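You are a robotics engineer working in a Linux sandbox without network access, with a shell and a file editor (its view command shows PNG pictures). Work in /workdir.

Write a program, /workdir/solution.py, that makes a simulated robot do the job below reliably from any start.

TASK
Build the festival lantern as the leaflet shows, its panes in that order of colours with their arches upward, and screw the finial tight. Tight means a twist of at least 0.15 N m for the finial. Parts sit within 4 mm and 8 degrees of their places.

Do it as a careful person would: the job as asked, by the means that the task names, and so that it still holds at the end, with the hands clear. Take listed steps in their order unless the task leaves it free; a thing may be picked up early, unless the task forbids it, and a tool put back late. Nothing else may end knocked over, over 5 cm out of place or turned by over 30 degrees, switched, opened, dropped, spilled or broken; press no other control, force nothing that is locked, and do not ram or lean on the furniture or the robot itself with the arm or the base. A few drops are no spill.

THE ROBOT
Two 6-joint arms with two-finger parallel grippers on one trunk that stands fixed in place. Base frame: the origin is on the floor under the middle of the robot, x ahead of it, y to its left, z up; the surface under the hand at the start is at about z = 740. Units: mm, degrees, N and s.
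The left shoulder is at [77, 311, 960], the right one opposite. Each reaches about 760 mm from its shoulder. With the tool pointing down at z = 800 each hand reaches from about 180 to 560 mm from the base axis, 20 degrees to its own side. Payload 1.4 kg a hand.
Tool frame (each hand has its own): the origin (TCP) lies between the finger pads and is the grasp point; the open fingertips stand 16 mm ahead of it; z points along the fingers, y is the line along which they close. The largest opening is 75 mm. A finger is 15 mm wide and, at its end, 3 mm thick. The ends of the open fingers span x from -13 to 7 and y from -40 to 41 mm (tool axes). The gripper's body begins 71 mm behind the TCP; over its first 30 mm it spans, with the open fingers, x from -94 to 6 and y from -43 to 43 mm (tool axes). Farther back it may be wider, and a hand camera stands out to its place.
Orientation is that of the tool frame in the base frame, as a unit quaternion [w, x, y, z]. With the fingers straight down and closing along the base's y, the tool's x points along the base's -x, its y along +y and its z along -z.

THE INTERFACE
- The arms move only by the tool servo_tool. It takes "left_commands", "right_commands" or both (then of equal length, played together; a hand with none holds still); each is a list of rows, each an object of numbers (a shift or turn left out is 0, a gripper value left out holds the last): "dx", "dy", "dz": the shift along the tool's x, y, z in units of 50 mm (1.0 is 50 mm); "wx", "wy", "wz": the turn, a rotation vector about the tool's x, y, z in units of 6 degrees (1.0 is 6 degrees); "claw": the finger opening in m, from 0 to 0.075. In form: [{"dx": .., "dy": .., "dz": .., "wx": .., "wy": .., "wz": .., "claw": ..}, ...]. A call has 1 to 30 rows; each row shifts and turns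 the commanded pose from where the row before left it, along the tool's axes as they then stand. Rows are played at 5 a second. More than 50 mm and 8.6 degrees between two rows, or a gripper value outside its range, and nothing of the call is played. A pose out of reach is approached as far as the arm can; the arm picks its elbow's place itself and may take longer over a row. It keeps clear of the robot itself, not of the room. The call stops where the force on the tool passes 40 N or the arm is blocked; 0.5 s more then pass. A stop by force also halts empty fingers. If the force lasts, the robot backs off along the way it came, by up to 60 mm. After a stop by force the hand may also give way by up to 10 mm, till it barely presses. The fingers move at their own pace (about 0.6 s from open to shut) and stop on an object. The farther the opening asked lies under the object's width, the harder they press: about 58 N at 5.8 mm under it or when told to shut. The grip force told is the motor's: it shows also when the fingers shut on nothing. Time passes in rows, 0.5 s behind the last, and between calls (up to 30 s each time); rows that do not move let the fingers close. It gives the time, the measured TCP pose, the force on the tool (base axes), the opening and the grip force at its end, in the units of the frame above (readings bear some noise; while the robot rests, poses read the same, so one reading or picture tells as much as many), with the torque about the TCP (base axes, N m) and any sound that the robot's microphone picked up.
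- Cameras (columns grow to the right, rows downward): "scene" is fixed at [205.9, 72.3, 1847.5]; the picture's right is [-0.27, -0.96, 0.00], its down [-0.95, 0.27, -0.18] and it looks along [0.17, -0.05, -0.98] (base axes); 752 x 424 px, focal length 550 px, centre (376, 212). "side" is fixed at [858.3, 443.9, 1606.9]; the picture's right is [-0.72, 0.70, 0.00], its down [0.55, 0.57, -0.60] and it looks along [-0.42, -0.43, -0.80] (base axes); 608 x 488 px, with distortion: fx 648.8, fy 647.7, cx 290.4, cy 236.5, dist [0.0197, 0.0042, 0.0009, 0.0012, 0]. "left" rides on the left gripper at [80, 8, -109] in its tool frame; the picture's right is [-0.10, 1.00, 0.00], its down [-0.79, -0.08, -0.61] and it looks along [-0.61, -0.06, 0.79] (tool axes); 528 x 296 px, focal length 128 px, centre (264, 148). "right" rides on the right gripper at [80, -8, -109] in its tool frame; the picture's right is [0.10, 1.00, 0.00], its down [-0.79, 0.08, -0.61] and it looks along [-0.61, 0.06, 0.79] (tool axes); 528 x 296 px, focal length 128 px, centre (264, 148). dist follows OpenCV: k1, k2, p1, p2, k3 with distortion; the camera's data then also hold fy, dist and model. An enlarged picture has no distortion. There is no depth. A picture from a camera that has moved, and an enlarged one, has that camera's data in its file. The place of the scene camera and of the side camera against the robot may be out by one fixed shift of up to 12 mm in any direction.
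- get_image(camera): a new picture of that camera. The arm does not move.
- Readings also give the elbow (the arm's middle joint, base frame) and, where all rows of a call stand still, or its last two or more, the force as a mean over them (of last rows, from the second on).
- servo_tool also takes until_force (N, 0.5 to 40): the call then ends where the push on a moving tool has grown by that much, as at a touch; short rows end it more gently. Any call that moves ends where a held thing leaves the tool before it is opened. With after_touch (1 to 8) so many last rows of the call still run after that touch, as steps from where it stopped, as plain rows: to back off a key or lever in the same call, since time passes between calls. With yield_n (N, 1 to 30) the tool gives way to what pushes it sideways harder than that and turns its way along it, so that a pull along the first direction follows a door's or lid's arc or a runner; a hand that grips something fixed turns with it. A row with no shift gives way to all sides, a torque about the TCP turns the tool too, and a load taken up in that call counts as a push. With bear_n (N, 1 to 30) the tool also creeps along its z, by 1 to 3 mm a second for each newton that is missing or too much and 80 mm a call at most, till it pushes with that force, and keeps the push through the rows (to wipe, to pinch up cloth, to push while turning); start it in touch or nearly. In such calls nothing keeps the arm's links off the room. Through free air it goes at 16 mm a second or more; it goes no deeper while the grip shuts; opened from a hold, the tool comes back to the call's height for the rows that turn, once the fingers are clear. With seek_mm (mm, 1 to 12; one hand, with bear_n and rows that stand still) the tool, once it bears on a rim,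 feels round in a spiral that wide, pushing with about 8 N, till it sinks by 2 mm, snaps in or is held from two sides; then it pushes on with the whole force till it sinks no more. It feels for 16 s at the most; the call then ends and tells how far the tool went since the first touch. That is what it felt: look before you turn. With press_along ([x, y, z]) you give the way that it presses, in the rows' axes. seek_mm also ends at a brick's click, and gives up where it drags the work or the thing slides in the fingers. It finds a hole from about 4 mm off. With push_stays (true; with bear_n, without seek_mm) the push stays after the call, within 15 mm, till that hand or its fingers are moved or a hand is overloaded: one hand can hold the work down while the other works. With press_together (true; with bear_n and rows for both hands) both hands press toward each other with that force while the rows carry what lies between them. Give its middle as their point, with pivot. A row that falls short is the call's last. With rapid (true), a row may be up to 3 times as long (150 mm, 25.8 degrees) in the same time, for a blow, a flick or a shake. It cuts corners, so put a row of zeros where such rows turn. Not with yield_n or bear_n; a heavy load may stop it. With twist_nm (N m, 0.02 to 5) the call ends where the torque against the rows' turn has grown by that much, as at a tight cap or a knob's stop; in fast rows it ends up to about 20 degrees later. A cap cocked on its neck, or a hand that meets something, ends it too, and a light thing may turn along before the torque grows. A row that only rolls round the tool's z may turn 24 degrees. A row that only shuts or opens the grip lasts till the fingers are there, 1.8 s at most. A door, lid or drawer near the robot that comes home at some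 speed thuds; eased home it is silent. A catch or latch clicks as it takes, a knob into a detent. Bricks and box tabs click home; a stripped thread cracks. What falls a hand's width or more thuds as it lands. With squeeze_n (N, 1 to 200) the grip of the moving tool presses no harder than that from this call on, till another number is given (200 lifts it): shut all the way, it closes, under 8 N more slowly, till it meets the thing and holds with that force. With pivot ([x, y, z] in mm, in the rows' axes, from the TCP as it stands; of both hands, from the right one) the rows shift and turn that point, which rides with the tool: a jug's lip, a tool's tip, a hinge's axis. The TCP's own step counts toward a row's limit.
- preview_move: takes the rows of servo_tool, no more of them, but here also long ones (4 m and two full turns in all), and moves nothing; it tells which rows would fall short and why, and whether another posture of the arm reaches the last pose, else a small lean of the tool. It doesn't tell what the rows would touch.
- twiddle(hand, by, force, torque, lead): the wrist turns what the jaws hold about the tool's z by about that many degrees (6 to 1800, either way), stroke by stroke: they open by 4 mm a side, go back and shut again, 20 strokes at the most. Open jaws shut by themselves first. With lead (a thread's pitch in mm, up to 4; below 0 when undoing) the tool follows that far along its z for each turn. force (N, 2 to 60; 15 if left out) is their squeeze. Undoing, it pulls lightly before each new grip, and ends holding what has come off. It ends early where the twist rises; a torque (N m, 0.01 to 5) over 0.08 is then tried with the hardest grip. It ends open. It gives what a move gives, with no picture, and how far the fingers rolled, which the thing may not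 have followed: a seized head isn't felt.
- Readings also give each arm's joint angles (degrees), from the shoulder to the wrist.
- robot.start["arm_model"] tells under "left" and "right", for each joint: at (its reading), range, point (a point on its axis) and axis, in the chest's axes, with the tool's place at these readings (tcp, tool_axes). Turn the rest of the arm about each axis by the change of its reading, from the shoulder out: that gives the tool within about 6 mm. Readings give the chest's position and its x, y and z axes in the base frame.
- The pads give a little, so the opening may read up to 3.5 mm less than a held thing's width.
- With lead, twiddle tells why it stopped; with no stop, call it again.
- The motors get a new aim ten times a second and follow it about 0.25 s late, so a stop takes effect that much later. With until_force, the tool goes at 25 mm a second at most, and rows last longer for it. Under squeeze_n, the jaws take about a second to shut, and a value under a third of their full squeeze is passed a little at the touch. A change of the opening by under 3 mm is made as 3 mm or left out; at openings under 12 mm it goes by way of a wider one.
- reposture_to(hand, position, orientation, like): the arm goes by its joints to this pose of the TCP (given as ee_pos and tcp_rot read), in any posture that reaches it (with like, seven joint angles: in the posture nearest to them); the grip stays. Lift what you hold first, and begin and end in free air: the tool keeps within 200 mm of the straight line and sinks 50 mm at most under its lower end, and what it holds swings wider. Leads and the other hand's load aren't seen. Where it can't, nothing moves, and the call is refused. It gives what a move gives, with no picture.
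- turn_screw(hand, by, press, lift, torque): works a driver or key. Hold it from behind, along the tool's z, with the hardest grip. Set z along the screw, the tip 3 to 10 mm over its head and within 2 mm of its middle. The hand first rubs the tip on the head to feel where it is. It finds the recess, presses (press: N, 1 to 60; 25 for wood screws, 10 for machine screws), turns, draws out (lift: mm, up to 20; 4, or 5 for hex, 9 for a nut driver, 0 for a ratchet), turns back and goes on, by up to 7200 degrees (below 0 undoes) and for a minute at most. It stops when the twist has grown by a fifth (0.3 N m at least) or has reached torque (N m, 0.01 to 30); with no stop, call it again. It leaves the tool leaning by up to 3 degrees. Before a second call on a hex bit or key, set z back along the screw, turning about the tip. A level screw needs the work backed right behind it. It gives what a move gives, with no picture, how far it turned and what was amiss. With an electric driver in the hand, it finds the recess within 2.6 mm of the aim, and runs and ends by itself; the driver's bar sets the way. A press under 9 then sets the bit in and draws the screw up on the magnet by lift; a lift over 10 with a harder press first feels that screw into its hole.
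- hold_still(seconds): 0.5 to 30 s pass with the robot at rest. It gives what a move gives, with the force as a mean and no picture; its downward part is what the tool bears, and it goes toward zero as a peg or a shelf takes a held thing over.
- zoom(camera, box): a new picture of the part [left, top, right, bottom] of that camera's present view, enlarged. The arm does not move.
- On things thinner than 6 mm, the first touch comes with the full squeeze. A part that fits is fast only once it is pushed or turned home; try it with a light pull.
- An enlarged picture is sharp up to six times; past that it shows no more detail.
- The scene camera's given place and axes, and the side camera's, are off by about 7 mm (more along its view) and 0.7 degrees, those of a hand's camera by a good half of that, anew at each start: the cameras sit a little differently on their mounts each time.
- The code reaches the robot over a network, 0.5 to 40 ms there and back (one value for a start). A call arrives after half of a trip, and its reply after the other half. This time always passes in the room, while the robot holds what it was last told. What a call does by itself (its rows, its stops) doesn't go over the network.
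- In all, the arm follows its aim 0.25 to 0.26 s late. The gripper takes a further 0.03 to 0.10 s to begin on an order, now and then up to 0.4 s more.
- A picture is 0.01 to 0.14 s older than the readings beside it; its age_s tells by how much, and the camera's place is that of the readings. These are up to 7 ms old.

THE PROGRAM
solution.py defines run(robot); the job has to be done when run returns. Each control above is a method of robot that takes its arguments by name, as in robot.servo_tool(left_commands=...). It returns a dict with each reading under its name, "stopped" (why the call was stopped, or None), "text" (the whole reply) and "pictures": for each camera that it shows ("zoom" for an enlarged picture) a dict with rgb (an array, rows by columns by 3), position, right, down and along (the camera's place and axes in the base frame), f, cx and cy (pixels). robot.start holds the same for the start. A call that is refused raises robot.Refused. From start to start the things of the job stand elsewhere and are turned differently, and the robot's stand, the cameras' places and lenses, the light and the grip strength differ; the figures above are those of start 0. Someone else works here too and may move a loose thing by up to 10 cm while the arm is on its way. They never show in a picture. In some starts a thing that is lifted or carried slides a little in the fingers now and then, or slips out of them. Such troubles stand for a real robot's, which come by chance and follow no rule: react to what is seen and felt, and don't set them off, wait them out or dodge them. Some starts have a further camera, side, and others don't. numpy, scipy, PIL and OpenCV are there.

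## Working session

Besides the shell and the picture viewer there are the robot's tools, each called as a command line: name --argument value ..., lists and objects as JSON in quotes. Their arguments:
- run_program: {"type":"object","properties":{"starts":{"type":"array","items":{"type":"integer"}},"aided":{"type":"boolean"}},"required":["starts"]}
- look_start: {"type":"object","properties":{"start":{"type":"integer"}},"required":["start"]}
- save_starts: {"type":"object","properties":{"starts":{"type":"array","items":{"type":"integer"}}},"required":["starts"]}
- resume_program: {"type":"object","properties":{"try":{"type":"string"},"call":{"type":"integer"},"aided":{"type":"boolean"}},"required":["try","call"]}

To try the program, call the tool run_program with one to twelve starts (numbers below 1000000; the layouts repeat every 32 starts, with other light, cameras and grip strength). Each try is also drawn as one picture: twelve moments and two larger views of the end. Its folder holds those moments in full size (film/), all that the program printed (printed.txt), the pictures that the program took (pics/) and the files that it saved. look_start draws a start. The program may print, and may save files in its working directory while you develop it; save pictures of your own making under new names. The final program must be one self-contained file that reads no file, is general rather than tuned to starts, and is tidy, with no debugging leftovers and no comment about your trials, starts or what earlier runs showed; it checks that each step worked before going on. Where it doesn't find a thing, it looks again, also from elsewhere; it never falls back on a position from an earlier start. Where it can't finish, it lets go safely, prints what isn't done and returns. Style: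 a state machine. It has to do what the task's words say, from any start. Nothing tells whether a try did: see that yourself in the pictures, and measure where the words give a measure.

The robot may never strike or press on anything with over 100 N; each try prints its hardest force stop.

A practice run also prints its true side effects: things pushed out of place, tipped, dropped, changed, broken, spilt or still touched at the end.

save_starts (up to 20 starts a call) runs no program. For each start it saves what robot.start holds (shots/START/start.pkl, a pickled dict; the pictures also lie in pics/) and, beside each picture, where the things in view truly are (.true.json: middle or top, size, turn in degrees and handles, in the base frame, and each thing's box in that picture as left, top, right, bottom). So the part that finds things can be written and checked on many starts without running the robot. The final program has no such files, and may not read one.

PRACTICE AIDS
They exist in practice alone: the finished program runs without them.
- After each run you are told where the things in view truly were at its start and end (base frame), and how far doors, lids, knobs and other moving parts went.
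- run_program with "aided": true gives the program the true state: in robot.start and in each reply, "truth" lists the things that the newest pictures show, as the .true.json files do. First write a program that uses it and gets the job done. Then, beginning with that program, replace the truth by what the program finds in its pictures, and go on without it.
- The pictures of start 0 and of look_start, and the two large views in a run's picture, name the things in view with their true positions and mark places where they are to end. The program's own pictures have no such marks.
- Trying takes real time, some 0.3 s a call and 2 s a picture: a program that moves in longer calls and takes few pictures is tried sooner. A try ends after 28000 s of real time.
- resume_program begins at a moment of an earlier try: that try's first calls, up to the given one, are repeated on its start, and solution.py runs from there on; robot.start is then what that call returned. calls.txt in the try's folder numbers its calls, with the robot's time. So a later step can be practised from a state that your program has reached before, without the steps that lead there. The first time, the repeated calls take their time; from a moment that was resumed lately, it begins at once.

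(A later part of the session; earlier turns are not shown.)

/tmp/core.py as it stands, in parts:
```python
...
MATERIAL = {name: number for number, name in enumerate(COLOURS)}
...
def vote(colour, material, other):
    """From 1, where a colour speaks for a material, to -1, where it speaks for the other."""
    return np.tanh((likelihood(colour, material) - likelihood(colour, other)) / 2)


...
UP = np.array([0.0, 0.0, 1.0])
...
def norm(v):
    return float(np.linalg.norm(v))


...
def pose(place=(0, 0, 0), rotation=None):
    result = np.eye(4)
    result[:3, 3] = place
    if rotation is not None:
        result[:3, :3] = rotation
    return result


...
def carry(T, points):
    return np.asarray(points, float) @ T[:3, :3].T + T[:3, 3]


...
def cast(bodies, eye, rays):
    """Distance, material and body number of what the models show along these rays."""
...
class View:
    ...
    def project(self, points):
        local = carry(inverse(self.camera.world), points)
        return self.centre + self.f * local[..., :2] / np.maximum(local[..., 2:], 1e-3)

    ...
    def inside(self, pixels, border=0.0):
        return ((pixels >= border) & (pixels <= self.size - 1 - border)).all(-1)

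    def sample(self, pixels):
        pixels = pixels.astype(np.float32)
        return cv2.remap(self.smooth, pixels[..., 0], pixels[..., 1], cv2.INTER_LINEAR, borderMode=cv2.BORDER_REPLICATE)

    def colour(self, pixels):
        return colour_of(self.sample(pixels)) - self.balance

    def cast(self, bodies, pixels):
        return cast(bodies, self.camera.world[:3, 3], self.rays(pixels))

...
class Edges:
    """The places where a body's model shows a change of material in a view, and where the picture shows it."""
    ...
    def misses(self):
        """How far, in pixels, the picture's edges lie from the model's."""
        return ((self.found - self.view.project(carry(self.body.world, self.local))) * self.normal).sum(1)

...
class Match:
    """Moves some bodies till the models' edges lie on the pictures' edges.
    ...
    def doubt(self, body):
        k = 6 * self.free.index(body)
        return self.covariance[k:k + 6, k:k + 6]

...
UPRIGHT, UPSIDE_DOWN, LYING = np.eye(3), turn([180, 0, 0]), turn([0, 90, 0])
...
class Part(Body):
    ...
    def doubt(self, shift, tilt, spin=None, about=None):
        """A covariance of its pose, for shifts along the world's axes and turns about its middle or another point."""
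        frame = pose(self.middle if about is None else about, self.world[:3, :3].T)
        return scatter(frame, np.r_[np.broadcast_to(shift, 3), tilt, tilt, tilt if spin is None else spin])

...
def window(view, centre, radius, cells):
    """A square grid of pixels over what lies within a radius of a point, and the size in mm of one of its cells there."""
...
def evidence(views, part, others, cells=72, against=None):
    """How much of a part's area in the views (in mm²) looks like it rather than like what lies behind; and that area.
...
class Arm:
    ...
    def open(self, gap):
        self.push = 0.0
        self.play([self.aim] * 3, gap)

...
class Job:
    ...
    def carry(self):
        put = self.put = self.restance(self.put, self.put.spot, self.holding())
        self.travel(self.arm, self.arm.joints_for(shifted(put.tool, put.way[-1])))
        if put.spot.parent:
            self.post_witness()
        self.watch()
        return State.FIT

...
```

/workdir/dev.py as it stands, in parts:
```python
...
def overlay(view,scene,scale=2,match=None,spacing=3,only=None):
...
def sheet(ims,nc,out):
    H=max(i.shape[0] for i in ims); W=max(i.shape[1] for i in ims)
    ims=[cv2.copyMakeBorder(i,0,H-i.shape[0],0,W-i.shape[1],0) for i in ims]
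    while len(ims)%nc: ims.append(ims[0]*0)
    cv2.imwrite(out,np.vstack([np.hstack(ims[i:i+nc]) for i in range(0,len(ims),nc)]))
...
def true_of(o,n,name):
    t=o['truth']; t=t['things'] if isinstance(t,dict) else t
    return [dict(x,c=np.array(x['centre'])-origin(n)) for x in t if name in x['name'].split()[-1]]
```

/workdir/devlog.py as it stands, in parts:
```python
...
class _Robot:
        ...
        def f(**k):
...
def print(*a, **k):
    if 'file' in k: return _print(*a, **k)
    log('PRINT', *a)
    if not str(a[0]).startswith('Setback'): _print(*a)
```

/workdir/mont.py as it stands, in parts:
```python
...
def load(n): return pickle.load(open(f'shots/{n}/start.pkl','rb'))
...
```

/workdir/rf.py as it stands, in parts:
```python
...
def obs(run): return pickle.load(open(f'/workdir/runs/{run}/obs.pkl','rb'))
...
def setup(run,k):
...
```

```bash
cd /workdir && cat rf.py; sed -n 40,80p dev.py; cat src/d_vision.py; python3 - <<'EOF'
import pickle
O=pickle.load(open('/workdir/runs/051_start162/obs.pkl','rb'))
o=[o for o in O if o['n']==-1 and o['call']==968][0]
t=o['truth']; t=t['things'] if isinstance(t,dict) else t
print([x for x in t if 'pillar' in x['name']][:3])
EOF
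```

```text
from dev import *
# replay of FIND entries
@functools.cache
def obs(run): return pickle.load(open(f'/workdir/runs/{run}/obs.pkl','rb'))
def entry(run,call,kind=None):
    O=obs(run); return next(k for k,o in enumerate(O) if o['n']==-1 and o['call']==call and (kind is None or o['find']==kind))
def setup(run,k):
    O=obs(run); o=O[k]; F=fixtures(); F[2].T=o['base']
    leaf=Body('leaflet', [Hull(np.r_[LEAFLET, LEAFLET * [0, 1, 0] + [150, 0, 0]], 'other')], o['leaf'])
    others=F+[leaf]+[Part(n,T.copy()) for n,T in o['parts']]; p=Part(o['name'],o['T0'].copy()); pm=picmap(run); n=len(o['cams'])
    if o['find']=='find_near':
        prev=[q for q in O[:k] if q['n']>0][-n:]; fs=[pm[q['call']-len(q['cams'])+2] for q in prev]
    else: fs=[pm[c] for c in sorted(c for c in pm if c<=o['call'])[-n:]]
    vs=[View(loadpic(f),Body('c',T=T.copy()),b) for f,T,b in zip(fs,o['camT'],o['bals'])]
    return o,vs,p,others
def desc(p): return f'c{p.centre.round(1)} ax{p.T[:3,2].round(2)}'
if __name__=='__main__':
    run=sys.argv[1]; o,vs,p,others=setup(run,entry(run,int(sys.argv[2]),'find_near')); ims=[]
    print('run gave',o['ok'],carry(o['T'],p.middle),o['T'][:3,2])
    c=likely_poses(vs,p,others,p.centre,22,[p.T]); C=[v.camera.T.copy() for v in vs]
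    for s,T in [(0,p.T)]+c:
        p.T=T; a=desc(p); sc,p.T,per=settle(vs,p,others,vs[1:]); m=Match(vs,others+[p],{p:[.01]*6},[4],[p],3.0)
        print(f'{s:.0f}',a,'->',desc(p),f'{sc:.0f}',per,'ev',np.round(evidence(vs,p,others,110)),'sup',np.round(m.support(p,2),2),f'h{p.height_over_ground(p.T):.1f}')
        ims+= [overlay(v,others+[p],1,only=[p]) for v in vs]
    sheet(ims,len(vs)*(2 if len(vs)==1 else 1),'v/a.png')
    best=None
    for f in glob.glob(f'/workdir/runs/{run}/pics/*_{o["side"]}.json'):
        d=norm(np.array(json.load(open(f))['position'])-carry(o['read'],[80,8 if o['side']=='left' else -8,-109]))
        if best is None or d<best[0]: best=(d,f[:-5]+'.png')
    return View(loadpic(best[1]),Body('c',T=o['tool']@o['mount']),o['bal'])
@functools.cache
def picmap(run):
    calls=[int(l.split()[0]) for l in open(f'/workdir/runs/{run}/calls.txt') if l.split()[3] in('zoom','get_image')]
    fs=sorted((f for f in glob.glob(f'/workdir/runs/{run}/pics/*.png') if not os.path.basename(f).startswith('000')),key=lambda f:int(os.path.basename(f).split('_')[0]))
    return dict(zip(calls,fs))
def rebuild(run,O,k):
    "views, scene and parts of observation k"
    o=O[k]; n=len(o['cams']); d=f'/workdir/runs/{run}/pics/'; tools=[]
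    def hand(o):
        t=Body('hand',hand_solids(round(o['gap'])),o['tool'].copy()); c=Body('cam',CAMERA_SOLIDS,o['mount'].copy(),t); tools.extend([t,c]); return c
    c=hand(o); vs=[]
    for j in range(n):
        f=picmap(run)[o['call']-n+1+j]
        if j==2: w=[p for p in O[:k] if p['side'] not in (o['side'],'')][-1]; vs.append(View(loadpic(f),hand(w),w['bal']))
        else: vs.append(View(loadpic(f),c,o['bal']))
    parts=[Part(n,T.copy(),s) for n,T,s,_ in o['parts']]; F=fixtures()
    if 'base' in o: F[2].T=o['base']
    return vs,F+parts+tools,parts
def true_of(o,n,name):
    t=o['truth']; t=t['things'] if isinstance(t,dict) else t
    return [dict(x,c=np.array(x['centre'])-origin(n)) for x in t if name in x['name'].split()[-1]]

# ---------------------------------------------------------------------------- matching models to pictures

def cast(bodies, eye, rays):
    """Distance, material and body number of what the models show along these rays."""
    depth, material, owner = np.full(len(rays), np.inf), np.zeros(len(rays), int), np.full(len(rays), -1)
    for number, body in enumerate(bodies):
        T = body.world
        local_eye, local_rays = (eye - T[:3, 3]) @ T[:3, :3], rays @ T[:3, :3]
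        for solid in body.solids:
            to_middle = solid.middle - local_eye
            beyond = to_middle @ to_middle - solid.reach ** 2
            i = np.flatnonzero(local_rays @ to_middle > (math.sqrt(beyond) if beyond > 0 else -np.inf))
            if len(i):
                t, face = solid.hit(local_eye, local_rays[i])
                nearer = t < depth[i]
                i = i[nearer]
                depth[i], material[i], owner[i] = t[nearer], face[nearer], number
    return depth, material, owner


class View:
    """A picture, and the body that stands for its camera (x right, y down, z along the view)."""

    def __init__(self, picture, camera, balance):
        self.rgb, self.camera, self.balance = picture['rgb'], camera, balance
        self.f, self.centre = float(picture['f']), np.array([picture['cx'], picture['cy']], float) - 0.5
        self.size = np.array(self.rgb.shape[1::-1])
        self.smooth = cv2.GaussianBlur(self.rgb.astype(np.float32), (0, 0), 0.6)

    def project(self, points):
        local = carry(inverse(self.camera.world), points)
        return self.centre + self.f * local[..., :2] / np.maximum(local[..., 2:], 1e-3)

    def rays(self, pixels):
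        flat = (np.asarray(pixels, float) - self.centre) / self.f
        return unit(np.concatenate([flat, np.ones_like(flat[..., :1])], -1)) @ self.camera.world[:3, :3].T

    def on_level(self, pixels, z):
        """The points at height z that show at these pixels."""
        eye, rays = self.camera.world[:3, 3], self.rays(pixels)
        return eye + rays * ((z - eye[2]) / np.minimum(rays[..., 2:], -1e-6))

    def inside(self, pixels, border=0.0):
        return ((pixels >= border) & (pixels <= self.size - 1 - border)).all(-1)

    def sample(self, pixels):
        pixels = pixels.astype(np.float32)
        return cv2.remap(self.smooth, pixels[..., 0], pixels[..., 1], cv2.INTER_LINEAR, borderMode=cv2.BORDER_REPLICATE)

    def colour(self, pixels):
        return colour_of(self.sample(pixels)) - self.balance

    def cast(self, bodies, pixels):
        return cast(bodies, self.camera.world[:3, 3], self.rays(pixels))

    def kept(self):
        """This view, with a camera that stays where the picture was taken."""
        view = copy.copy(self)
        view.camera = Body('camera', T=self.camera.world)
        return view

    def outline(self, body, spacing):
        """Points along all edges of a body, about spacing pixels apart, and their directions, in its own frame."""
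        eye = carry(inverse(body.world), self.camera.world[:3, 3])
        lines = np.concatenate([solid.lines(eye) for solid in body.solids])
        a, along = lines[:, 0] - eye, unit(lines[:, 1] - lines[:, 0])
        start = (a * along).sum(1)
        far = np.linalg.norm(a - start[:, None] * along, axis=1) + 1e-6
        first = np.arctan2(start, far)
        sweep = np.arctan2(start + np.linalg.norm(lines[:, 1] - lines[:, 0], axis=1), far) - first
        i, share = spread(np.round(sweep * self.f / spacing).astype(int))
        points = [lines[i, 0] + along[i] * (far[i] * np.tan(first[i] + share * sweep[i]) - start[i])[:, None]]
        directions = [along[i]]
        circles = np.concatenate([solid.circles for solid in body.solids])
        size = circles[:, 3] * self.f / np.linalg.norm(circles[:, :3] - eye, axis=1)
        i, share = spread(np.minimum(np.round(2 * math.pi * size / spacing), 200).astype(int))
        cosine, sine = np.cos(2 * math.pi * share), np.sin(2 * math.pi * share)
        points.append(circles[i, :3] + circles[i, 3:] * np.c_[cosine, sine, 0 * sine])
        directions.append(np.c_[-sine, cosine, 0 * sine])
        return np.concatenate(points), np.concatenate(directions)


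class Edges:
    """The places where a body's model shows a change of material in a view, and where the picture shows it."""

    REACH = 8

    def __init__(self, view, body, scene, search, spacing):
        self.view, self.body = view, body
        local, directions = view.outline(body, spacing)
        T, eye = body.world, view.camera.world[:3, 3]
        points = carry(T, local)
        pixels = view.project(points)
        i = np.flatnonzero(view.inside(pixels, 3))
        along = unit(view.project(points[i] + 0.01 * directions[i] @ T[:3, :3].T) - pixels[i])
        normal = along[:, ::-1] * [1, -1]
        depth, sides, _ = view.cast(scene, np.r_[pixels[i] - 0.004 * normal, pixels[i] + 0.004 * normal])
        depth, sides = depth.reshape(2, -1), sides.reshape(2, -1)
        keep = (np.abs(depth.min(0) - np.linalg.norm(points[i] - eye, axis=1)) < 1.2) & DISTINCT[sides[0], sides[1]]
        i, normal, sides = i[keep], normal[keep], sides[:, keep]
        step = max(0.75, search / self.REACH)
        clear = view.cast(scene, np.r_[pixels[i] - 2.6 * step * normal, pixels[i] + 2.6 * step * normal])[1]
        keep = ~DISTINCT[clear.reshape(2, -1), sides].any(0)
        self.index, self.normal, self.sides = i[keep], normal[keep], sides[:, keep]
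        self.local, self.found, self.weight = local[self.index], pixels[self.index], np.zeros(len(self.index))
        self.swelling = body.blur * ((self.found - view.project(carry(T, body.solids[0].middle))) * self.normal).sum(1)
        if len(self.index):
            self.search(step, search)

    def search(self, step, search):
        """Finds the step from the one material to the other across each edge, then its steepest place."""
        half = 3
        offsets = np.arange(-self.REACH - half, self.REACH + half + 1) * step
        colour = self.view.colour(self.found[:, None] + offsets[:, None] * self.normal[:, None])
        votes = vote(colour, self.sides[1][:, None], self.sides[0][:, None])
        count = len(offsets) - 2 * half
        score = sum(votes[:, half + k:half + k + count] - votes[:, half - k:half - k + count] for k in (1, 2, 3)) / 6
        offsets = offsets[half:-half]
        best = (score - 0.25 * (offsets / search) ** 2).argmax(1)
        self.weight = np.clip((score[np.arange(len(best)), best] - 0.25) / 0.4, 0, 1)
        fine = offsets[best, None] + np.linspace(-3, 3, 13) * step
        rgb = self.view.sample(self.found[:, None] + fine[..., None] * self.normal[:, None])
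        change = unit(rgb[:, -3:].mean(1) - rgb[:, :3].mean(1))
        slope = np.maximum(np.einsum('nkc,nc->nk', np.diff(rgb, axis=1), change), 0) ** 2 + 1e-9
        offset = (slope * (fine[:, 1:] + fine[:, :-1]) / 2).sum(1) / slope.sum(1)
        self.found = self.found + offset[:, None] * self.normal

    def misses(self):
        """How far, in pixels, the picture's edges lie from the model's."""
        return ((self.found - self.view.project(carry(self.body.world, self.local))) * self.normal).sum(1)

    def jacobian(self, free):
        """How the model's edges move for steps of the free bodies, each in its own frame."""
        C, points = self.view.camera.world, carry(self.body.world, self.local)
        seen = carry(inverse(C), points)
        pull = np.c_[self.normal, -(self.normal * seen[:, :2]).sum(1) / seen[:, 2]] * self.view.f / seen[:, 2:]
        pull = pull @ C[:3, :3].T
        columns = []
        for body in free:
            sign, T = self.body.rides_on(body) - self.view.camera.rides_on(body), body.world
            lever = np.cross(points - T[:3, 3], pull) * math.pi / 180
            columns.append(sign * np.c_[pull @ T[:3, :3], lever @ T[:3, :3]])
        return np.concatenate(columns, 1)


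class Match:
    """Moves some bodies till the models' edges lie on the pictures' edges.

    free maps each body that may move to how far it may be off: six deviations in its own frame, or a covariance.
    """

    EDGE_NOISE = 1.0

    def __init__(self, views, scene, free, searches, use=None, spacing=5.0):
        self.free = list(free)
        self.start = [body.T.copy() for body in self.free]
        self.prior = np.zeros((6 * len(free), 6 * len(free)))
        for k, doubt in enumerate(free.values()):
            doubt = np.asarray(doubt, float)
            self.prior[6 * k:6 * k + 6, 6 * k:6 * k + 6] = np.linalg.inv(np.diag(doubt ** 2) if doubt.ndim == 1 else doubt)
        self.covariance = np.linalg.inv(self.prior)
        for search in searches:
            self.edges = [Edges(view, body, scene, search, spacing) for view in views for body in use or scene
                          if body.solids and any(body.rides_on(f) != view.camera.rides_on(f) for f in free)]
            self.edges = [edges for edges in self.edges if len(edges.index)]
            for tolerance in (0.5, 0.3, 0.2, 0.2):
                self.improve(max(0.7, tolerance * search), max(1.0, search / 4))

    def improve(self, tolerance, coarseness):
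        drift = np.concatenate([to_step(inverse(start) @ body.T) for start, body in zip(self.start, self.free)])
        normal, pull = self.prior.copy(), -self.prior @ drift
        for edges in self.edges:
            misses, jacobian = edges.misses(), edges.jacobian(self.free)
            weight = edges.weight / (1 + (misses / tolerance) ** 2) ** 2 / (self.EDGE_NOISE * coarseness) ** 2
            terms = np.c_[jacobian, misses]
            sums, size = terms.T @ (terms * weight[:, None]), (weight * edges.swelling) @ terms
            sums -= np.outer(size, size) / (1 + weight @ edges.swelling ** 2)   # a wrong size tells nothing
            normal += sums[:-1, :-1]
            pull += sums[:-1, -1]
        self.covariance = np.linalg.inv(normal)
        for body, step in zip(self.free, (self.covariance @ pull).reshape(-1, 6)):
            body.T = body.T @ from_step(step)

    def doubt(self, body):
        k = 6 * self.free.index(body)
        return self.covariance[k:k + 6, k:k + 6]

    def count(self, body=None):
        """How many edge points (of a body, or of all) ought to show."""
        return sum(len(edges.index) for edges in self.edges if body in (None, edges.body))

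    def support(self, body=None, within=1.5):
        """How many edge points (of a body, or of all) the pictures bear out, and what share of them that is."""
        chosen = [edges for edges in self.edges if body in (None, edges.body)]
        good = sum(float((edges.weight * (np.abs(edges.misses()) < within)).sum()) for edges in chosen)
        return good, good / max(1, self.count(body))

    def shows(self, body):
        count, share = self.support(body)
        return count > 8 and share > 0.42
[{'name': 'lantern pillar', 'centre': [320.0, -304.0, 757.0], 'size': [15.0, 15.0, 106.0], 'yaw': -18.0, 'tilt': 90, 'foot_top_z': [747.0, 766.0]}, {'name': 'lantern pillar', 'centre': [523.0, -46.0, 818.0], 'size': [15.0, 15.0, 106.0], 'yaw': -152.0, 'tilt': 0, 'foot_top_z': [765.0, 871.0]}, {'name': 'lantern pillar', 'centre': [523.0, -112.0, 818.0], 'size': [15.0, 15.0, 106.0], 'yaw': -97.0, 'tilt': 0, 'foot_top_z': [765.0, 871.0]}]
```

```bash
cd /workdir && export OMP_NUM_THREADS=1 OPENBLAS_NUM_THREADS=1 && cat > t_flip.py <<'EOF'
from rf import *
FL=pose([0,0,102],UPSIDE_DOWN)
cases=[]
for d in sorted(glob.glob('/workdir/runs/04[3589]_*')+glob.glob('/workdir/runs/05[01]_*')):
    run=os.path.basename(d)
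    try: O=obs(run)
    except Exception: continue
    n=int(run.split('start')[1])
    for k,o in enumerate(O):
        if o['n']==-1 and o['find']=='find_near' and o['name']=='pillar' and o['ok'] and o['T'][2,2]<0.9 and o.get('truth') and 'leaf' in o:
            try:
                prev=[q for q in O[:k] if q['n']>0]
                _,vs,p,others=setup(run,k)
            except Exception as e: print('skip',run,o['call'],repr(e)[:60]); continue
            p.T=o['T'].copy(); t=true_of(o,n,'pillar')
            if not t: continue
            e=min((p.centre-x['c'] for x in t),key=norm); al=e@p.T[:3,2]
            if norm(e)>9: continue
            cases.append((run,k,al))
            ev=[]
            for v in vs:
                p.T=o['T'].copy(); a=evidence([v],p,others,220)[0]; p.T=o['T']@FL; b=evidence([v],p,others,220)[0]; ev.append(a-b)
            print(run,o['call'],f'along {al:5.1f} off {norm(e):.1f}','FLIP' if al>2.2 else '    ',np.round(ev),f'sum {sum(ev):.0f}',flush=True)
pickle.dump(cases,open('/tmp/flipcases.pkl','wb'))
EOF
timeout 560 python3 t_flip.py 2>&1 | cut -c1-130 | tail -100
```

```text
043_start64 179 along  -0.3 off 0.3      [ 39. -17.] sum 22
043_start64 197 along  -0.3 off 0.3      [64. 25.] sum 89
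043_start64 736 along   4.4 off 4.4 FLIP [71. 24.] sum 95
043_start64 757 along   3.9 off 4.0 FLIP [59. 62.] sum 121
043_start64 801 along  -0.6 off 0.7      [-55.  66.] sum 11
043_start64 1060 along  -0.4 off 0.7      [-40.  12.] sum -28
043_start64 1081 along  -0.8 off 1.7      [-19.  41.] sum 21
043_start64 1099 along   4.4 off 4.4 FLIP [52. 15.] sum 67
043_start64 1138 along  -0.8 off 1.4      [ 48. -17.] sum 31
043_start65 357 along  -0.7 off 1.0      [-31. -86.] sum -117
043_start65 436 along  -0.0 off 0.6      [ 35. -42.] sum -6
043_start65 457 along  -0.2 off 0.6      [50. 93.] sum 143
043_start66 553 along   5.0 off 5.1 FLIP [21. 17.] sum 39
043_start66 587 along   0.2 off 1.0      [84. 10.] sum 94
043_start66 1113 along  -0.7 off 1.4      [ 10. 111.] sum 121
043_start66 1146 along  -0.2 off 1.2      [105.  20.] sum 125
043_start67 718 along  -0.3 off 0.4      [29. 63.] sum 91
043_start67 739 along  -0.5 off 1.1      [-25.  45.] sum 20
043_start67 945 along  -1.2 off 1.5      [114.  74.] sum 188
043_start69 297 along   5.0 off 5.0 FLIP [36. 49.] sum 85
043_start69 328 along  -0.2 off 0.8      [58. -9.] sum 49
043_start69 437 along  -0.1 off 0.6      [-46.  25.] sum -21
043_start69 458 along  -0.2 off 0.9      [-59.  -8.] sum -67
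043_start69 546 along   4.9 off 4.9 FLIP [15. -4.] sum 10
043_start69 587 along  -0.7 off 2.4      [ 68. -37.] sum 31
043_start72 226 along   4.6 off 4.6 FLIP [15. 12.] sum 27
043_start72 257 along   0.5 off 0.7      [ 24. -18.] sum 5
043_start72 412 along   0.1 off 0.4      [-46. -13.] sum -59
043_start72 504 along   4.6 off 4.6 FLIP [4. 6.] sum 10
043_start72 540 along   0.6 off 0.7      [ 48. -35.] sum 13
043_start72 627 along   3.8 off 3.8 FLIP [-12.  31.] sum 18
043_start72 658 along  -0.4 off 0.7      [84. 65.] sum 149
045_start100 178 along  -0.1 off 0.1      [ 37. -48.] sum -10
045_start100 197 along   0.1 off 1.1      [ 26. -33.] sum -7
045_start103 975 along   4.0 off 5.2 FLIP [-7. 26.] sum 20
045_start103 1011 along  -0.3 off 1.2      [ 34. -19.] sum 16
045_start96 420 along  -1.1 off 1.1      [-44.  14.] sum -30
045_start96 442 along  -1.0 off 1.4      [ 17. -22.] sum -5
045_start96 448 along   0.1 off 0.7      [28. 27.] sum 55
045_start96 481 along  -0.3 off 0.6      [-21.  26.] sum 5
045_start96 514 along   1.4 off 1.6      [-18.  12.] sum -7
045_start96 547 along   0.5 off 0.5      [-24.  15.] sum -8
045_start96 580 along  -1.5 off 2.1      [32. 17.] sum 49
045_start96 600 along   0.9 off 1.6      [-47. -43.] sum -90
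045_start96 637 along   5.6 off 5.8 FLIP [37. 21.] sum 57
045_start96 653 along  -1.4 off 2.3      [73. 14.] sum 87
045_start96 659 along   0.8 off 1.2      [23. -7.] sum 16
045_start96 843 along   3.2 off 3.2 FLIP [-2. -3.] sum -4
045_start96 857 along   1.4 off 1.5      [-48. -13.] sum -61
045_start96 1087 along   0.9 off 2.0      [24. 20.] sum 44
045_start96 1095 along   0.9 off 1.9      [10. 28.] sum 38
045_start96 1103 along   0.8 off 1.1      [35. 16.] sum 51
045_start96 1111 along   1.0 off 1.6      [14. 42.] sum 55
045_start96 1119 along   0.8 off 1.7      [37. 17.] sum 54
045_start96 1127 along   0.9 off 1.7      [16. 38.] sum 55
045_start96 1135 along   0.9 off 1.6      [37. 22.] sum 59
045_start96 1143 along   0.9 off 1.6      [18. 40.] sum 58
045_start99 571 along  -0.5 off 0.7      [ 16. -41.] sum -25
045_start99 577 along   3.1 off 5.9 FLIP [ 34. -16.] sum 17
045_start99 599 along  -0.8 off 0.9      [-72.   3.] sum -69
045_start99 607 along   2.7 off 8.8 FLIP [ -7. -18.] sum -25
045_start99 621 along  -1.1 off 1.2      [11. 10.] sum 22
045_start99 695 along   4.5 off 4.6 FLIP [39. 13.] sum 52
045_start99 721 along  -0.4 off 0.6      [ 31. -10.] sum 21
045_start99 733 along   4.2 off 4.3 FLIP [17. 48.] sum 65
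045_start99 763 along  -0.8 off 1.1      [24. -9.] sum 15
045_start99 775 along   4.5 off 4.6 FLIP [17. 41.] sum 58
045_start99 816 along   1.6 off 3.0      [99. 25.] sum 124
045_start99 823 along   0.7 off 2.5      [27. 81.] sum 108
045_start99 830 along   0.5 off 3.0      [68. 28.] sum 96
045_start99 837 along   0.4 off 2.0      [28. 67.] sum 94
049_start130 345 along   4.6 off 4.7 FLIP [20. 63.] sum 82
049_start130 365 along   4.2 off 4.2 FLIP [ -80. -106.] sum -186
049_start130 389 along  -1.4 off 4.6      [62.] sum 62
049_start130 422 along  -0.4 off 0.5      [73. 12.] sum 85
049_start130 524 along  -0.1 off 1.3      [-12.  61.] sum 49
049_start130 811 along   0.6 off 1.0      [53.] sum 53
049_start130 814 along  -0.1 off 1.1      [60.] sum 60
049_start130 817 along   3.2 off 3.5 FLIP [49.] sum 49
049_start130 820 along   1.0 off 3.0      [67.] sum 67
049_start130 823 along   2.8 off 3.1 FLIP [52.] sum 52
049_start130 826 along   1.3 off 3.0      [64.] sum 64
049_start130 829 along   1.4 off 1.9      [55.] sum 55
049_start130 896 along  -0.4 off 1.1      [57.] sum 57
049_start135 660 along  -0.5 off 1.0      [-13. -64.] sum -78
049_start135 682 along   4.4 off 4.4 FLIP [18. 41.] sum 58
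049_start135 703 along   0.1 off 0.2      [21. 71.] sum 91
049_start135 744 along  -0.0 off 0.9      [-39.  30.] sum -9
049_start135 854 along  -0.7 off 1.0      [-26.  35.] sum 9
049_start135 950 along   0.3 off 0.4      [-1. 75.] sum 73
051_start162 671 along  -0.7 off 1.4      [-51.  34.] sum -17
051_start162 691 along  -0.3 off 0.4      [-24.  14.] sum -10
051_start162 697 along   4.4 off 4.4 FLIP [-22.  21.] sum -1
051_start162 715 along  -0.6 off 0.7      [-6.  5.] sum -1
051_start162 968 along   4.3 off 4.5 FLIP [-25.  19.] sum -6
```

```bash
cd /workdir && export OMP_NUM_THREADS=1 OPENBLAS_NUM_THREADS=1 && cat src/b2_colours.py | sed -n 1,200p | cut -c1-150 | grep -v "^    '" | head -90; cat > t_flip2.py <<'EOF'
from rf import *
FL=pose([0,0,102],UPSIDE_DOWN)
cases=pickle.load(open('/tmp/flipcases.pkl','rb'))
res=[]; tiles=[]
for run,k,al in cases:
    if run=='045_start96' and obs(run)[k]['call']>1090 or run=='049_start130' and 814<obs(run)[k]['call']<830: continue
    o,vs,p,others=setup(run,k); p.middle=51*UP; ev=[]; tip=[]
    for v in vs:
        p.T=o['T'].copy(); a=evidence([v],p,others,220)[0]; p.T=o['T']@FL; b=evidence([v],p,others,220)[0]; ev.append(a-b)
    res.append((al>2.2,sum(ev)))
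    print(run,o['call'],f'along {al:5.1f}','FLIP' if al>2.2 else '    ',np.round(ev),f'sum {sum(ev):.0f}','WRONG' if (sum(ev)<0)!=(al>2.2) else '',flush=True)
EOF
timeout 560 python3 t_flip2.py 2>&1 | cut -c1-130 > v/flip.txt; grep -c . v/flip.txt; grep -c WRONG v/flip.txt; grep "FLIP\|WRONG" v/flip.txt; grep -v FLIP v/flip.txt | awk '{print $NF}' | sort -n | tr '\n' ' '
```

```text
# ---------------------------------------------------------------------------- colours

# Each material has two typical looks, relative to the blue mat in the same picture:
# (share, mean, deviations, correlations) of the logarithms of red / green, blue / green and green.
COLOURS = {
              (0.50, (0.150, -0.200, 0.45), (0.070, 0.090, 0.35), (-0.60, 0.00, 0.00))],
            (0.89, (-0.000, 0.001, -0.02), (0.018, 0.019, 0.13), (-0.24, -0.08, 0.07))],
              (0.96, (0.250, -0.341, 0.22), (0.021, 0.025, 0.17), (-0.46, -0.56, 0.36))],
                 (0.50, (0.140, -0.195, 0.55), (0.030, 0.035, 0.22), (-0.40, -0.36, 0.14))],
              (0.40, (0.280, -0.380, -0.30), (0.040, 0.060, 0.30), (-0.30, 0.00, 0.00))],
             (0.46, (0.442, -0.326, -0.26), (0.077, 0.063, 0.21), (-0.90, -0.62, 0.54))],
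                  (0.26, (0.395, -0.165, -1.01), (0.103, 0.072, 0.30), (-0.76, -0.48, 0.13))],
             (0.40, (0.550, -0.450, -1.40), (0.140, 0.250, 0.35), (-0.50, 0.00, 0.00))],
              (0.16, (0.059, -0.282, 0.85), (0.041, 0.191, 0.11), (-0.59, -0.08, 0.09))],
                   (0.82, (0.696, -1.190, -0.86), (0.115, 0.201, 0.29), (-0.76, -0.64, 0.44))],
             (0.76, (0.359, -0.862, -0.10), (0.069, 0.181, 0.32), (-0.80, -0.65, 0.44))],
                   (0.37, (0.200, -0.550, -0.55), (0.080, 0.170, 0.31), (-0.70, 0.00, 0.00))],
                   (0.63, (0.510, -1.510, -0.34), (0.045, 0.260, 0.39), (-0.60, -0.30, 0.00))],
              (0.94, (0.316, -0.687, 0.00), (0.035, 0.097, 0.18), (-0.55, -0.41, 0.17))],
              (0.48, (0.416, -0.835, 0.23), (0.045, 0.146, 0.26), (-0.67, -0.11, -0.52))],
              (0.44, (0.279, -0.347, -0.61), (0.054, 0.078, 0.34), (-0.89, -0.29, 0.24))],
               (0.08, (0.141, -0.183, 0.13), (0.084, 0.115, 0.34), (-0.97, 0.02, -0.07))],
            (0.71, (0.183, -0.310, 0.55), (0.019, 0.026, 0.23), (-0.48, -0.57, 0.65))],
             (0.70, (0.126, -0.181, 0.70), (0.022, 0.021, 0.13), (-0.40, -0.36, 0.14))],
            (0.31, (0.901, -0.145, -0.56), (0.246, 0.054, 0.45), (0.11, -0.83, 0.11))],
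             (0.57, (0.669, -0.000, -0.34), (0.108, 0.088, 0.21), (0.73, -0.73, -0.50))],
             (0.71, (0.028, 0.194, -0.44), (0.085, 0.128, 0.26), (-0.80, 0.39, -0.61))],
              (0.67, (-0.166, -0.448, -0.28), (0.148, 0.114, 0.21), (0.03, 0.59, 0.17))],
}
USUAL_MAT = np.array([-0.05, 0.085, 4.65])
MATERIAL = {name: number for number, name in enumerate(COLOURS)}
LOOK_SHARE, LOOK_MEAN, LOOK_DEVIATION, LOOK_CORRELATION = (
    np.array([[look[k] for look in looks] for looks in COLOURS.values()]) for k in range(4))
LOOK_SPREAD = LOOK_DEVIATION[..., None] * np.linalg.cholesky(
    np.insert(LOOK_CORRELATION, 0, 1.0, -1)[..., [[0, 1, 2], [1, 0, 3], [2, 3, 0]]])
LOOK_WHITEN = np.linalg.inv(LOOK_SPREAD)
LOOK_PEAK = np.log(LOOK_SHARE * np.linalg.det(LOOK_WHITEN)) + 2.0


def colour_of(rgb):
    """Two colour ratios and the brightness, all as logarithms."""
    logs = np.log(np.asarray(rgb, np.float32) + 6.0)
    return np.stack([logs[..., 0] - logs[..., 1], logs[..., 2] - logs[..., 1], logs[..., 1]], -1)


def mat_colour(rgb):
    """The colour of the blue mat in a picture, which serves as its white balance; None if too little shows.

    Whatever the light, the mat is known by how its hue differs from the table's.
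    """
    def counts(hues):
        return cv2.boxFilter(np.histogram2d(*hues.T, [bins, bins])[0], -1, (3, 3), normalize=False)

    colour, bins = colour_of(cv2.blur(rgb, (5, 5))[::3, ::3]).reshape(-1, 3), np.linspace(-0.4, 0.4, 41)
    colour = colour[np.abs(colour[:, 2] - USUAL_MAT[2]) < 0.8]
    mat, table = counts(colour[:, :2]), counts(colour[:, :2] - LOOK_MEAN[MATERIAL['table'], 1, :2])
    peak = np.unravel_index((mat * table).argmax(), mat.shape)
    if min(mat[peak], table[peak]) < 150:
        return None
    colour = colour[np.abs(colour[:, :2] - bins[list(peak)] - 0.01).max(1) < 0.07]
    return np.median(colour[colour[:, 2] >= np.median(colour[:, 2])], 0)


def likelihood(colour, material):
    """How well colours (relative to the mat's) suit materials, as a logarithm; 0 is no better than chance."""
    off = np.einsum('...ij,...j->...i', LOOK_WHITEN[material], colour[..., None, :] - LOOK_MEAN[material])
    return np.maximum((LOOK_PEAK[material] - 3.5 * np.log1p((off ** 2).sum(-1) / 4.0)).max(-1), 0.0)


def vote(colour, material, other):
    """From 1, where a colour speaks for a material, to -1, where it speaks for the other."""
    return np.tanh((likelihood(colour, material) - likelihood(colour, other)) / 2)


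KIN = np.arange(len(COLOURS))
KIN[MATERIAL['wood side']] = MATERIAL['wood']   # a side that is turned up to the light looks like a top


def testimony(colour, material, behind):
    """As vote, for a part that may lie any way up in front of something."""
    own = np.maximum(likelihood(colour, material), likelihood(colour, KIN[material]))
    return np.tanh((own - likelihood(colour, behind)) / 2) * (KIN[material] != KIN[behind])


def distinct_pairs():
    """Which two materials differ enough for the edge between them to show."""
    numbers = np.arange(len(COLOURS))
    typical = LOOK_MEAN[:, :, None] + 1.5 * np.r_[np.eye(3), -np.eye(3)] @ LOOK_SPREAD.swapaxes(-1, -2)
    votes = vote(typical[:, None], numbers[:, None, None, None], numbers[:, None, None])
83
13
043_start64 736 along   4.4 FLIP [17. -8.] sum 9 WRONG
043_start64 757 along   3.9 FLIP [22. 24.] sum 46 WRONG
043_start64 1099 along   4.4 FLIP [19. -1.] sum 18 WRONG
043_start65 357 along  -0.7      [ 12. -20.] sum -8 WRONG
043_start66 553 along   5.0 FLIP [4. 4.] sum 8 WRONG
043_start69 297 along   5.0 FLIP [-7. 13.] sum 6 WRONG
043_start69 546 along   4.9 FLIP [ -0. -15.] sum -15 
043_start72 226 along   4.6 FLIP [ 2. -2.] sum 1 WRONG
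043_start72 504 along   4.6 FLIP [  1. -13.] sum -12 
043_start72 627 along   3.8 FLIP [-24.  -1.] sum -25 
045_start103 975 along   4.0 FLIP [-5. 19.] sum 15 WRONG
045_start96 600 along   0.9      [-6. -8.] sum -14 WRONG
045_start96 637 along   5.6 FLIP [ -0. -11.] sum -11 
045_start96 843 along   3.2 FLIP [ 3. -8.] sum -5 
045_start99 577 along   3.1 FLIP [ 18. -14.] sum 4 WRONG
045_start99 607 along   2.7 FLIP [-1. -3.] sum -4 
045_start99 695 along   4.5 FLIP [10. -3.] sum 7 WRONG
045_start99 733 along   4.2 FLIP [ 1. 17.] sum 18 WRONG
045_start99 775 along   4.5 FLIP [ 8. 12.] sum 20 WRONG
049_start130 345 along   4.6 FLIP [-7.  4.] sum -4 
049_start130 365 along   4.2 FLIP [-46. -53.] sum -100 
049_start135 682 along   4.4 FLIP [-21.   1.] sum -20 
051_start162 697 along   4.4 FLIP [-27.  13.] sum -14 
051_start162 968 along   4.3 FLIP [-28.  -9.] sum -37 
0 WRONG WRONG 3 4 5 6 6 9 15 15 16 16 19 19 20 22 22 24 26 26 26 27 28 29 29 30 30 30 32 33 36 37 38 38 39 41 44 44 46 46 49 50 51 52 53 53 58 59 61 61 64 67 69 70 74 77 78 79 87 87 
```

```bash
cd /workdir && export OMP_NUM_THREADS=1 OPENBLAS_NUM_THREADS=1 && cat > t_flip3.py <<'EOF'
from rf import *
FL=pose([0,0,102],UPSIDE_DOWN)
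cases=pickle.load(open('/tmp/flipcases.pkl','rb')); ims=[]
want=[('043_start64',757),('045_start99',733),('045_start99',775),('043_start69',297),('043_start65',357),('043_start66',553)]
for run,k,al in cases:
    if (run,obs(run)[k]['call']) not in want: continue
    o,vs,p,others=setup(run,k); p.T=o['T']@FL if al>2.2 else o['T']
    for v in vs:
        im=overlay(v,others+[p],6,only=[p],spacing=1.5)
        for z in (6,98):
            c=((v.project(carry(p.T,z*UP))+.5)*6).astype(int); big=cv2.copyMakeBorder(im,130,130,130,130,0)
            ims.append(big[c[1]:c[1]+260,c[0]:c[0]+260] if v.inside(c/6) else np.zeros((260,260,3),np.uint8))
sheet(ims,4,'v/a.png')
EOF
python3 t_flip3.py
```

```text
(no output)
```

View /workdir/v/a.png

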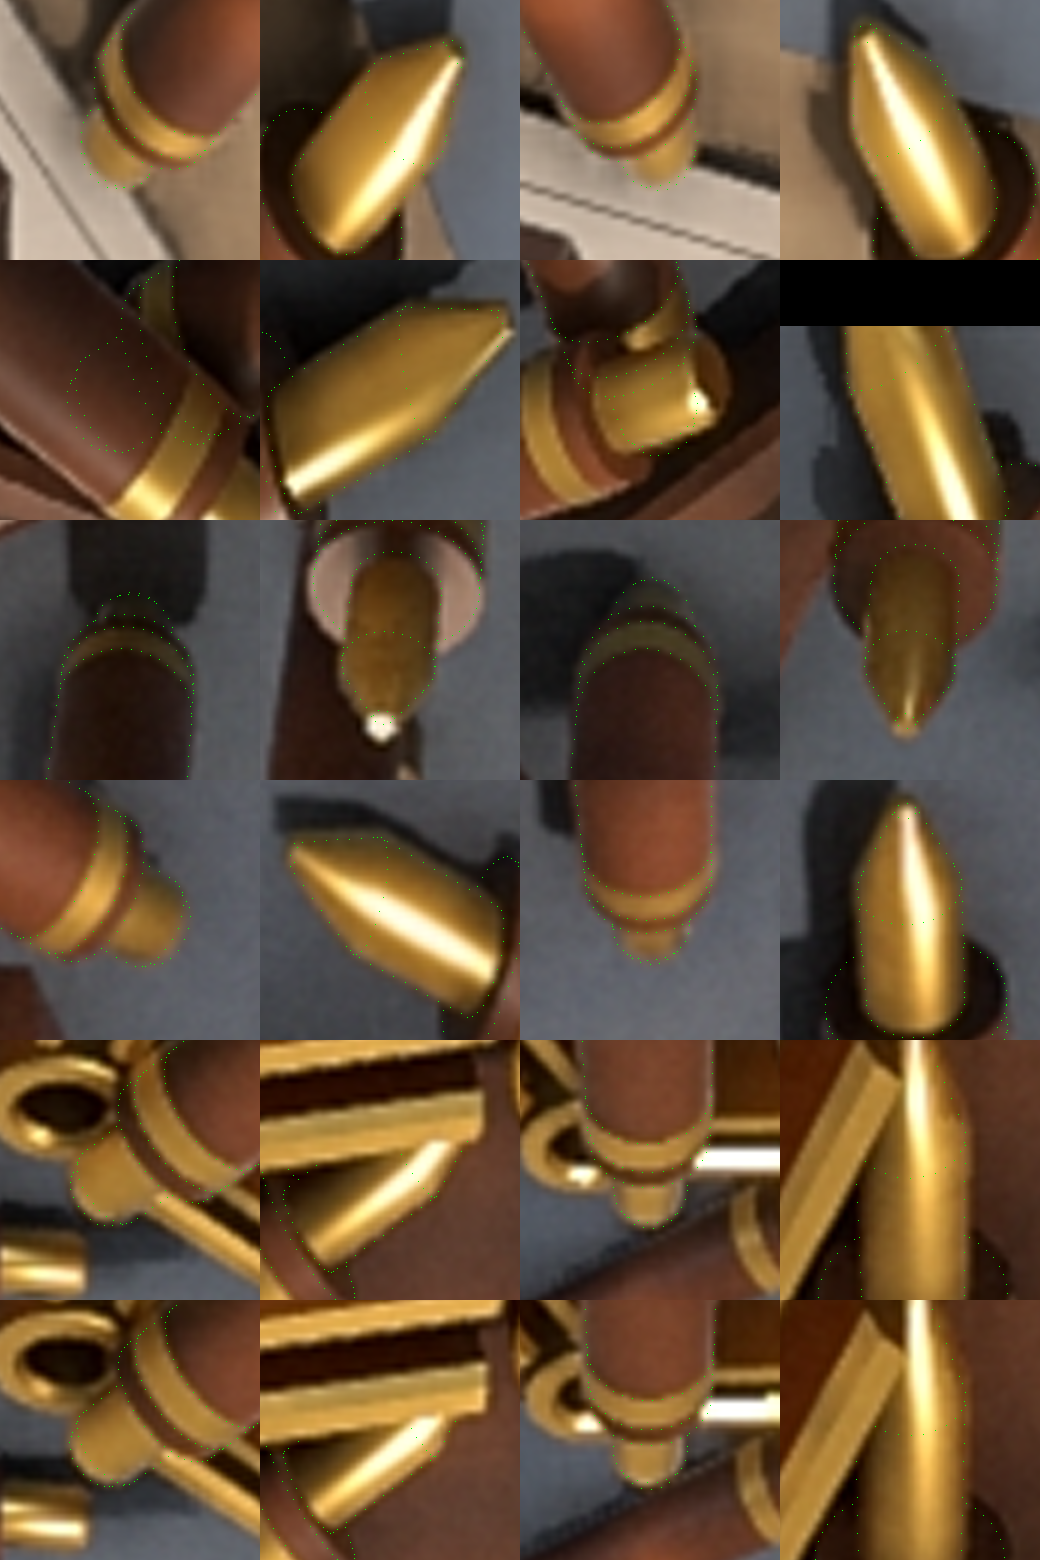

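```bash
cd /workdir && export OMP_NUM_THREADS=1 OPENBLAS_NUM_THREADS=1 && cat > t_flip4.py <<'EOF'
from rf import *
FL=pose([0,0,102],UPSIDE_DOWN)
cases=pickle.load(open('/tmp/flipcases.pkl','rb'))
def duel(views,p,others,yellow=False):
    tot=0
    for v in views:
        for z in (5,97):
            T=p.T; px,cell=window(v,carry(p.world,z*UP),11,40); px=px[v.inside(px)]
            if not len(px): continue
            a=v.cast(others+[p],px)[1]; p.T=T@FL; b=v.cast(others+[p],px)[1]; p.T=T
            g=MATERIAL['gilt']; d=(a==g)!=(b==g)
            if not d.any(): continue
            col=v.colour(px[None])[0]
            if yellow:
                # classes learnt on the spot
                rgb=v.sample(px[None])[0]; f=np.c_[col[:,:2],0.3*col[:,2]]
                G,B=f[(a==g)&(b==g)],f[(a!=g)&(b!=g)]
                if len(G)<10 or len(B)<10: continue
                dg=np.median(KDTree(G).query(f[d],8)[0],1); db=np.median(KDTree(B).query(f[d],8)[0],1)
                w=(db-dg)/(db+dg+1e-3)
                tot+=(w*np.where(a[d]==g,1,-1)).sum()*cell**2
            else: tot+=vote(col[d],a[d],b[d]).sum()*cell**2
    return tot
def grad(views,p,others):
    out=[]
    T0=p.T
    for p.T in (T0,T0@FL):
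        tot=0
        for v in views:
            e=Edges(v,p,others+[p],4,1.5); z=e.local[:,2]
            for m in (z<10,z>92):
                if m.sum()<5: continue
                px=v.project(carry(p.world,e.local[m])); n=e.normal[m]
                sh=np.mgrid[-1:1.1:.5,-1:1.1:.5].reshape(2,-1).T
                q=px[None]+sh[:,None]
                g=np.linalg.norm(v.colour(q+.8*n)-v.colour(q-.8*n),axis=-1)
                tot+=np.sqrt(g).mean(1).max()
        out.append(tot)
    p.T=T0
    return out[0]-out[1]
def sup(views,p,others):
    out=[]; T0=p.T
    for p.T in (T0,T0@FL):
        m=Match(views,others+[p],{p:p.doubt(.5,.5)},[4,4],[p],1.5); good=n=0
        for e in m.edges:
            k=(e.local[:,2]<11)|(e.local[:,2]>91); good+=(e.weight/(1+(e.misses()/.7)**2))[k].sum(); n+=k.sum()
        out.append(good/max(n,1))
    p.T=T0
    return out[0]-out[1]
R=[]
for run,k,al in cases:
    if run=='045_start96' and obs(run)[k]['call']>1090 or run=='049_start130' and 814<obs(run)[k]['call']<830: continue
    o,vs,p,others=setup(run,k); p.T=o['T'].copy(); s=-1 if al>2.2 else 1
    r=[s*duel(vs,p,others),s*duel(vs,p,others,True),s*100*grad(vs,p,others),s*100*sup(vs,p,others)]; R.append(r)
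    if min(r)<0 or s<0: print(run,o['call'],f'along {al:5.1f}','FLIP' if al>2.2 else '    ',np.round(r),flush=True)
R=np.array(R); print((R<=0).sum(0),len(R),np.percentile(R,[5,10,25,50],axis=0))
EOF
timeout 560 python3 t_flip4.py 2>&1 | cut -c1-130
```

```text
043_start64 736 along   4.4 FLIP [ 2. 13. 28. 19.]
043_start64 757 along   3.9 FLIP [-40.   3.  16.   6.]
043_start64 1099 along   4.4 FLIP [-13.  14.  24.  23.]
043_start65 357 along  -0.7      [-4. 12. 45. 14.]
043_start66 553 along   5.0 FLIP [-5. 11. 23.  7.]
043_start69 297 along   5.0 FLIP [ 5. 17. 18. 19.]
043_start69 546 along   4.9 FLIP [14. 11. 12. 10.]
043_start72 226 along   4.6 FLIP [-2.  9. 21. 10.]
043_start72 504 along   4.6 FLIP [ 7. 11. 13. 23.]
043_start72 627 along   3.8 FLIP [32. 22. 43. 31.]
045_start103 975 along   4.0 FLIP [-15.   6.  18.   8.]
045_start96 600 along   0.9      [-6. 12. 10. 11.]
045_start96 637 along   5.6 FLIP [13. 20. 31. 32.]
045_start96 843 along   3.2 FLIP [ 6.  3. 23. 14.]
045_start96 1087 along   0.9      [31. -0. 70. 36.]
045_start99 577 along   3.1 FLIP [ 3. -1. 28. 10.]
045_start99 607 along   2.7 FLIP [ 4.  5. -9.  3.]
045_start99 695 along   4.5 FLIP [ 2. 16. 42. 26.]
045_start99 733 along   4.2 FLIP [-6. 10. 17. 19.]
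045_start99 775 along   4.5 FLIP [-7. 10. 20. 23.]
049_start130 345 along   4.6 FLIP [ 4. 20. 38. 25.]
049_start130 365 along   4.2 FLIP [62. 21. 36. 40.]
049_start135 682 along   4.4 FLIP [20. 20. 23. 19.]
051_start162 697 along   4.4 FLIP [20. 15. 21. 35.]
051_start162 968 along   4.3 FLIP [40. 24. 33. 21.]
[9 2 1 0] 83 [[-5.68  3.17 12.86  9.72]
 [-0.91  6.52 17.77 12.44]
 [ 9.67 11.25 23.87 19.28]
 [26.47 19.76 35.7  28.51]]
```

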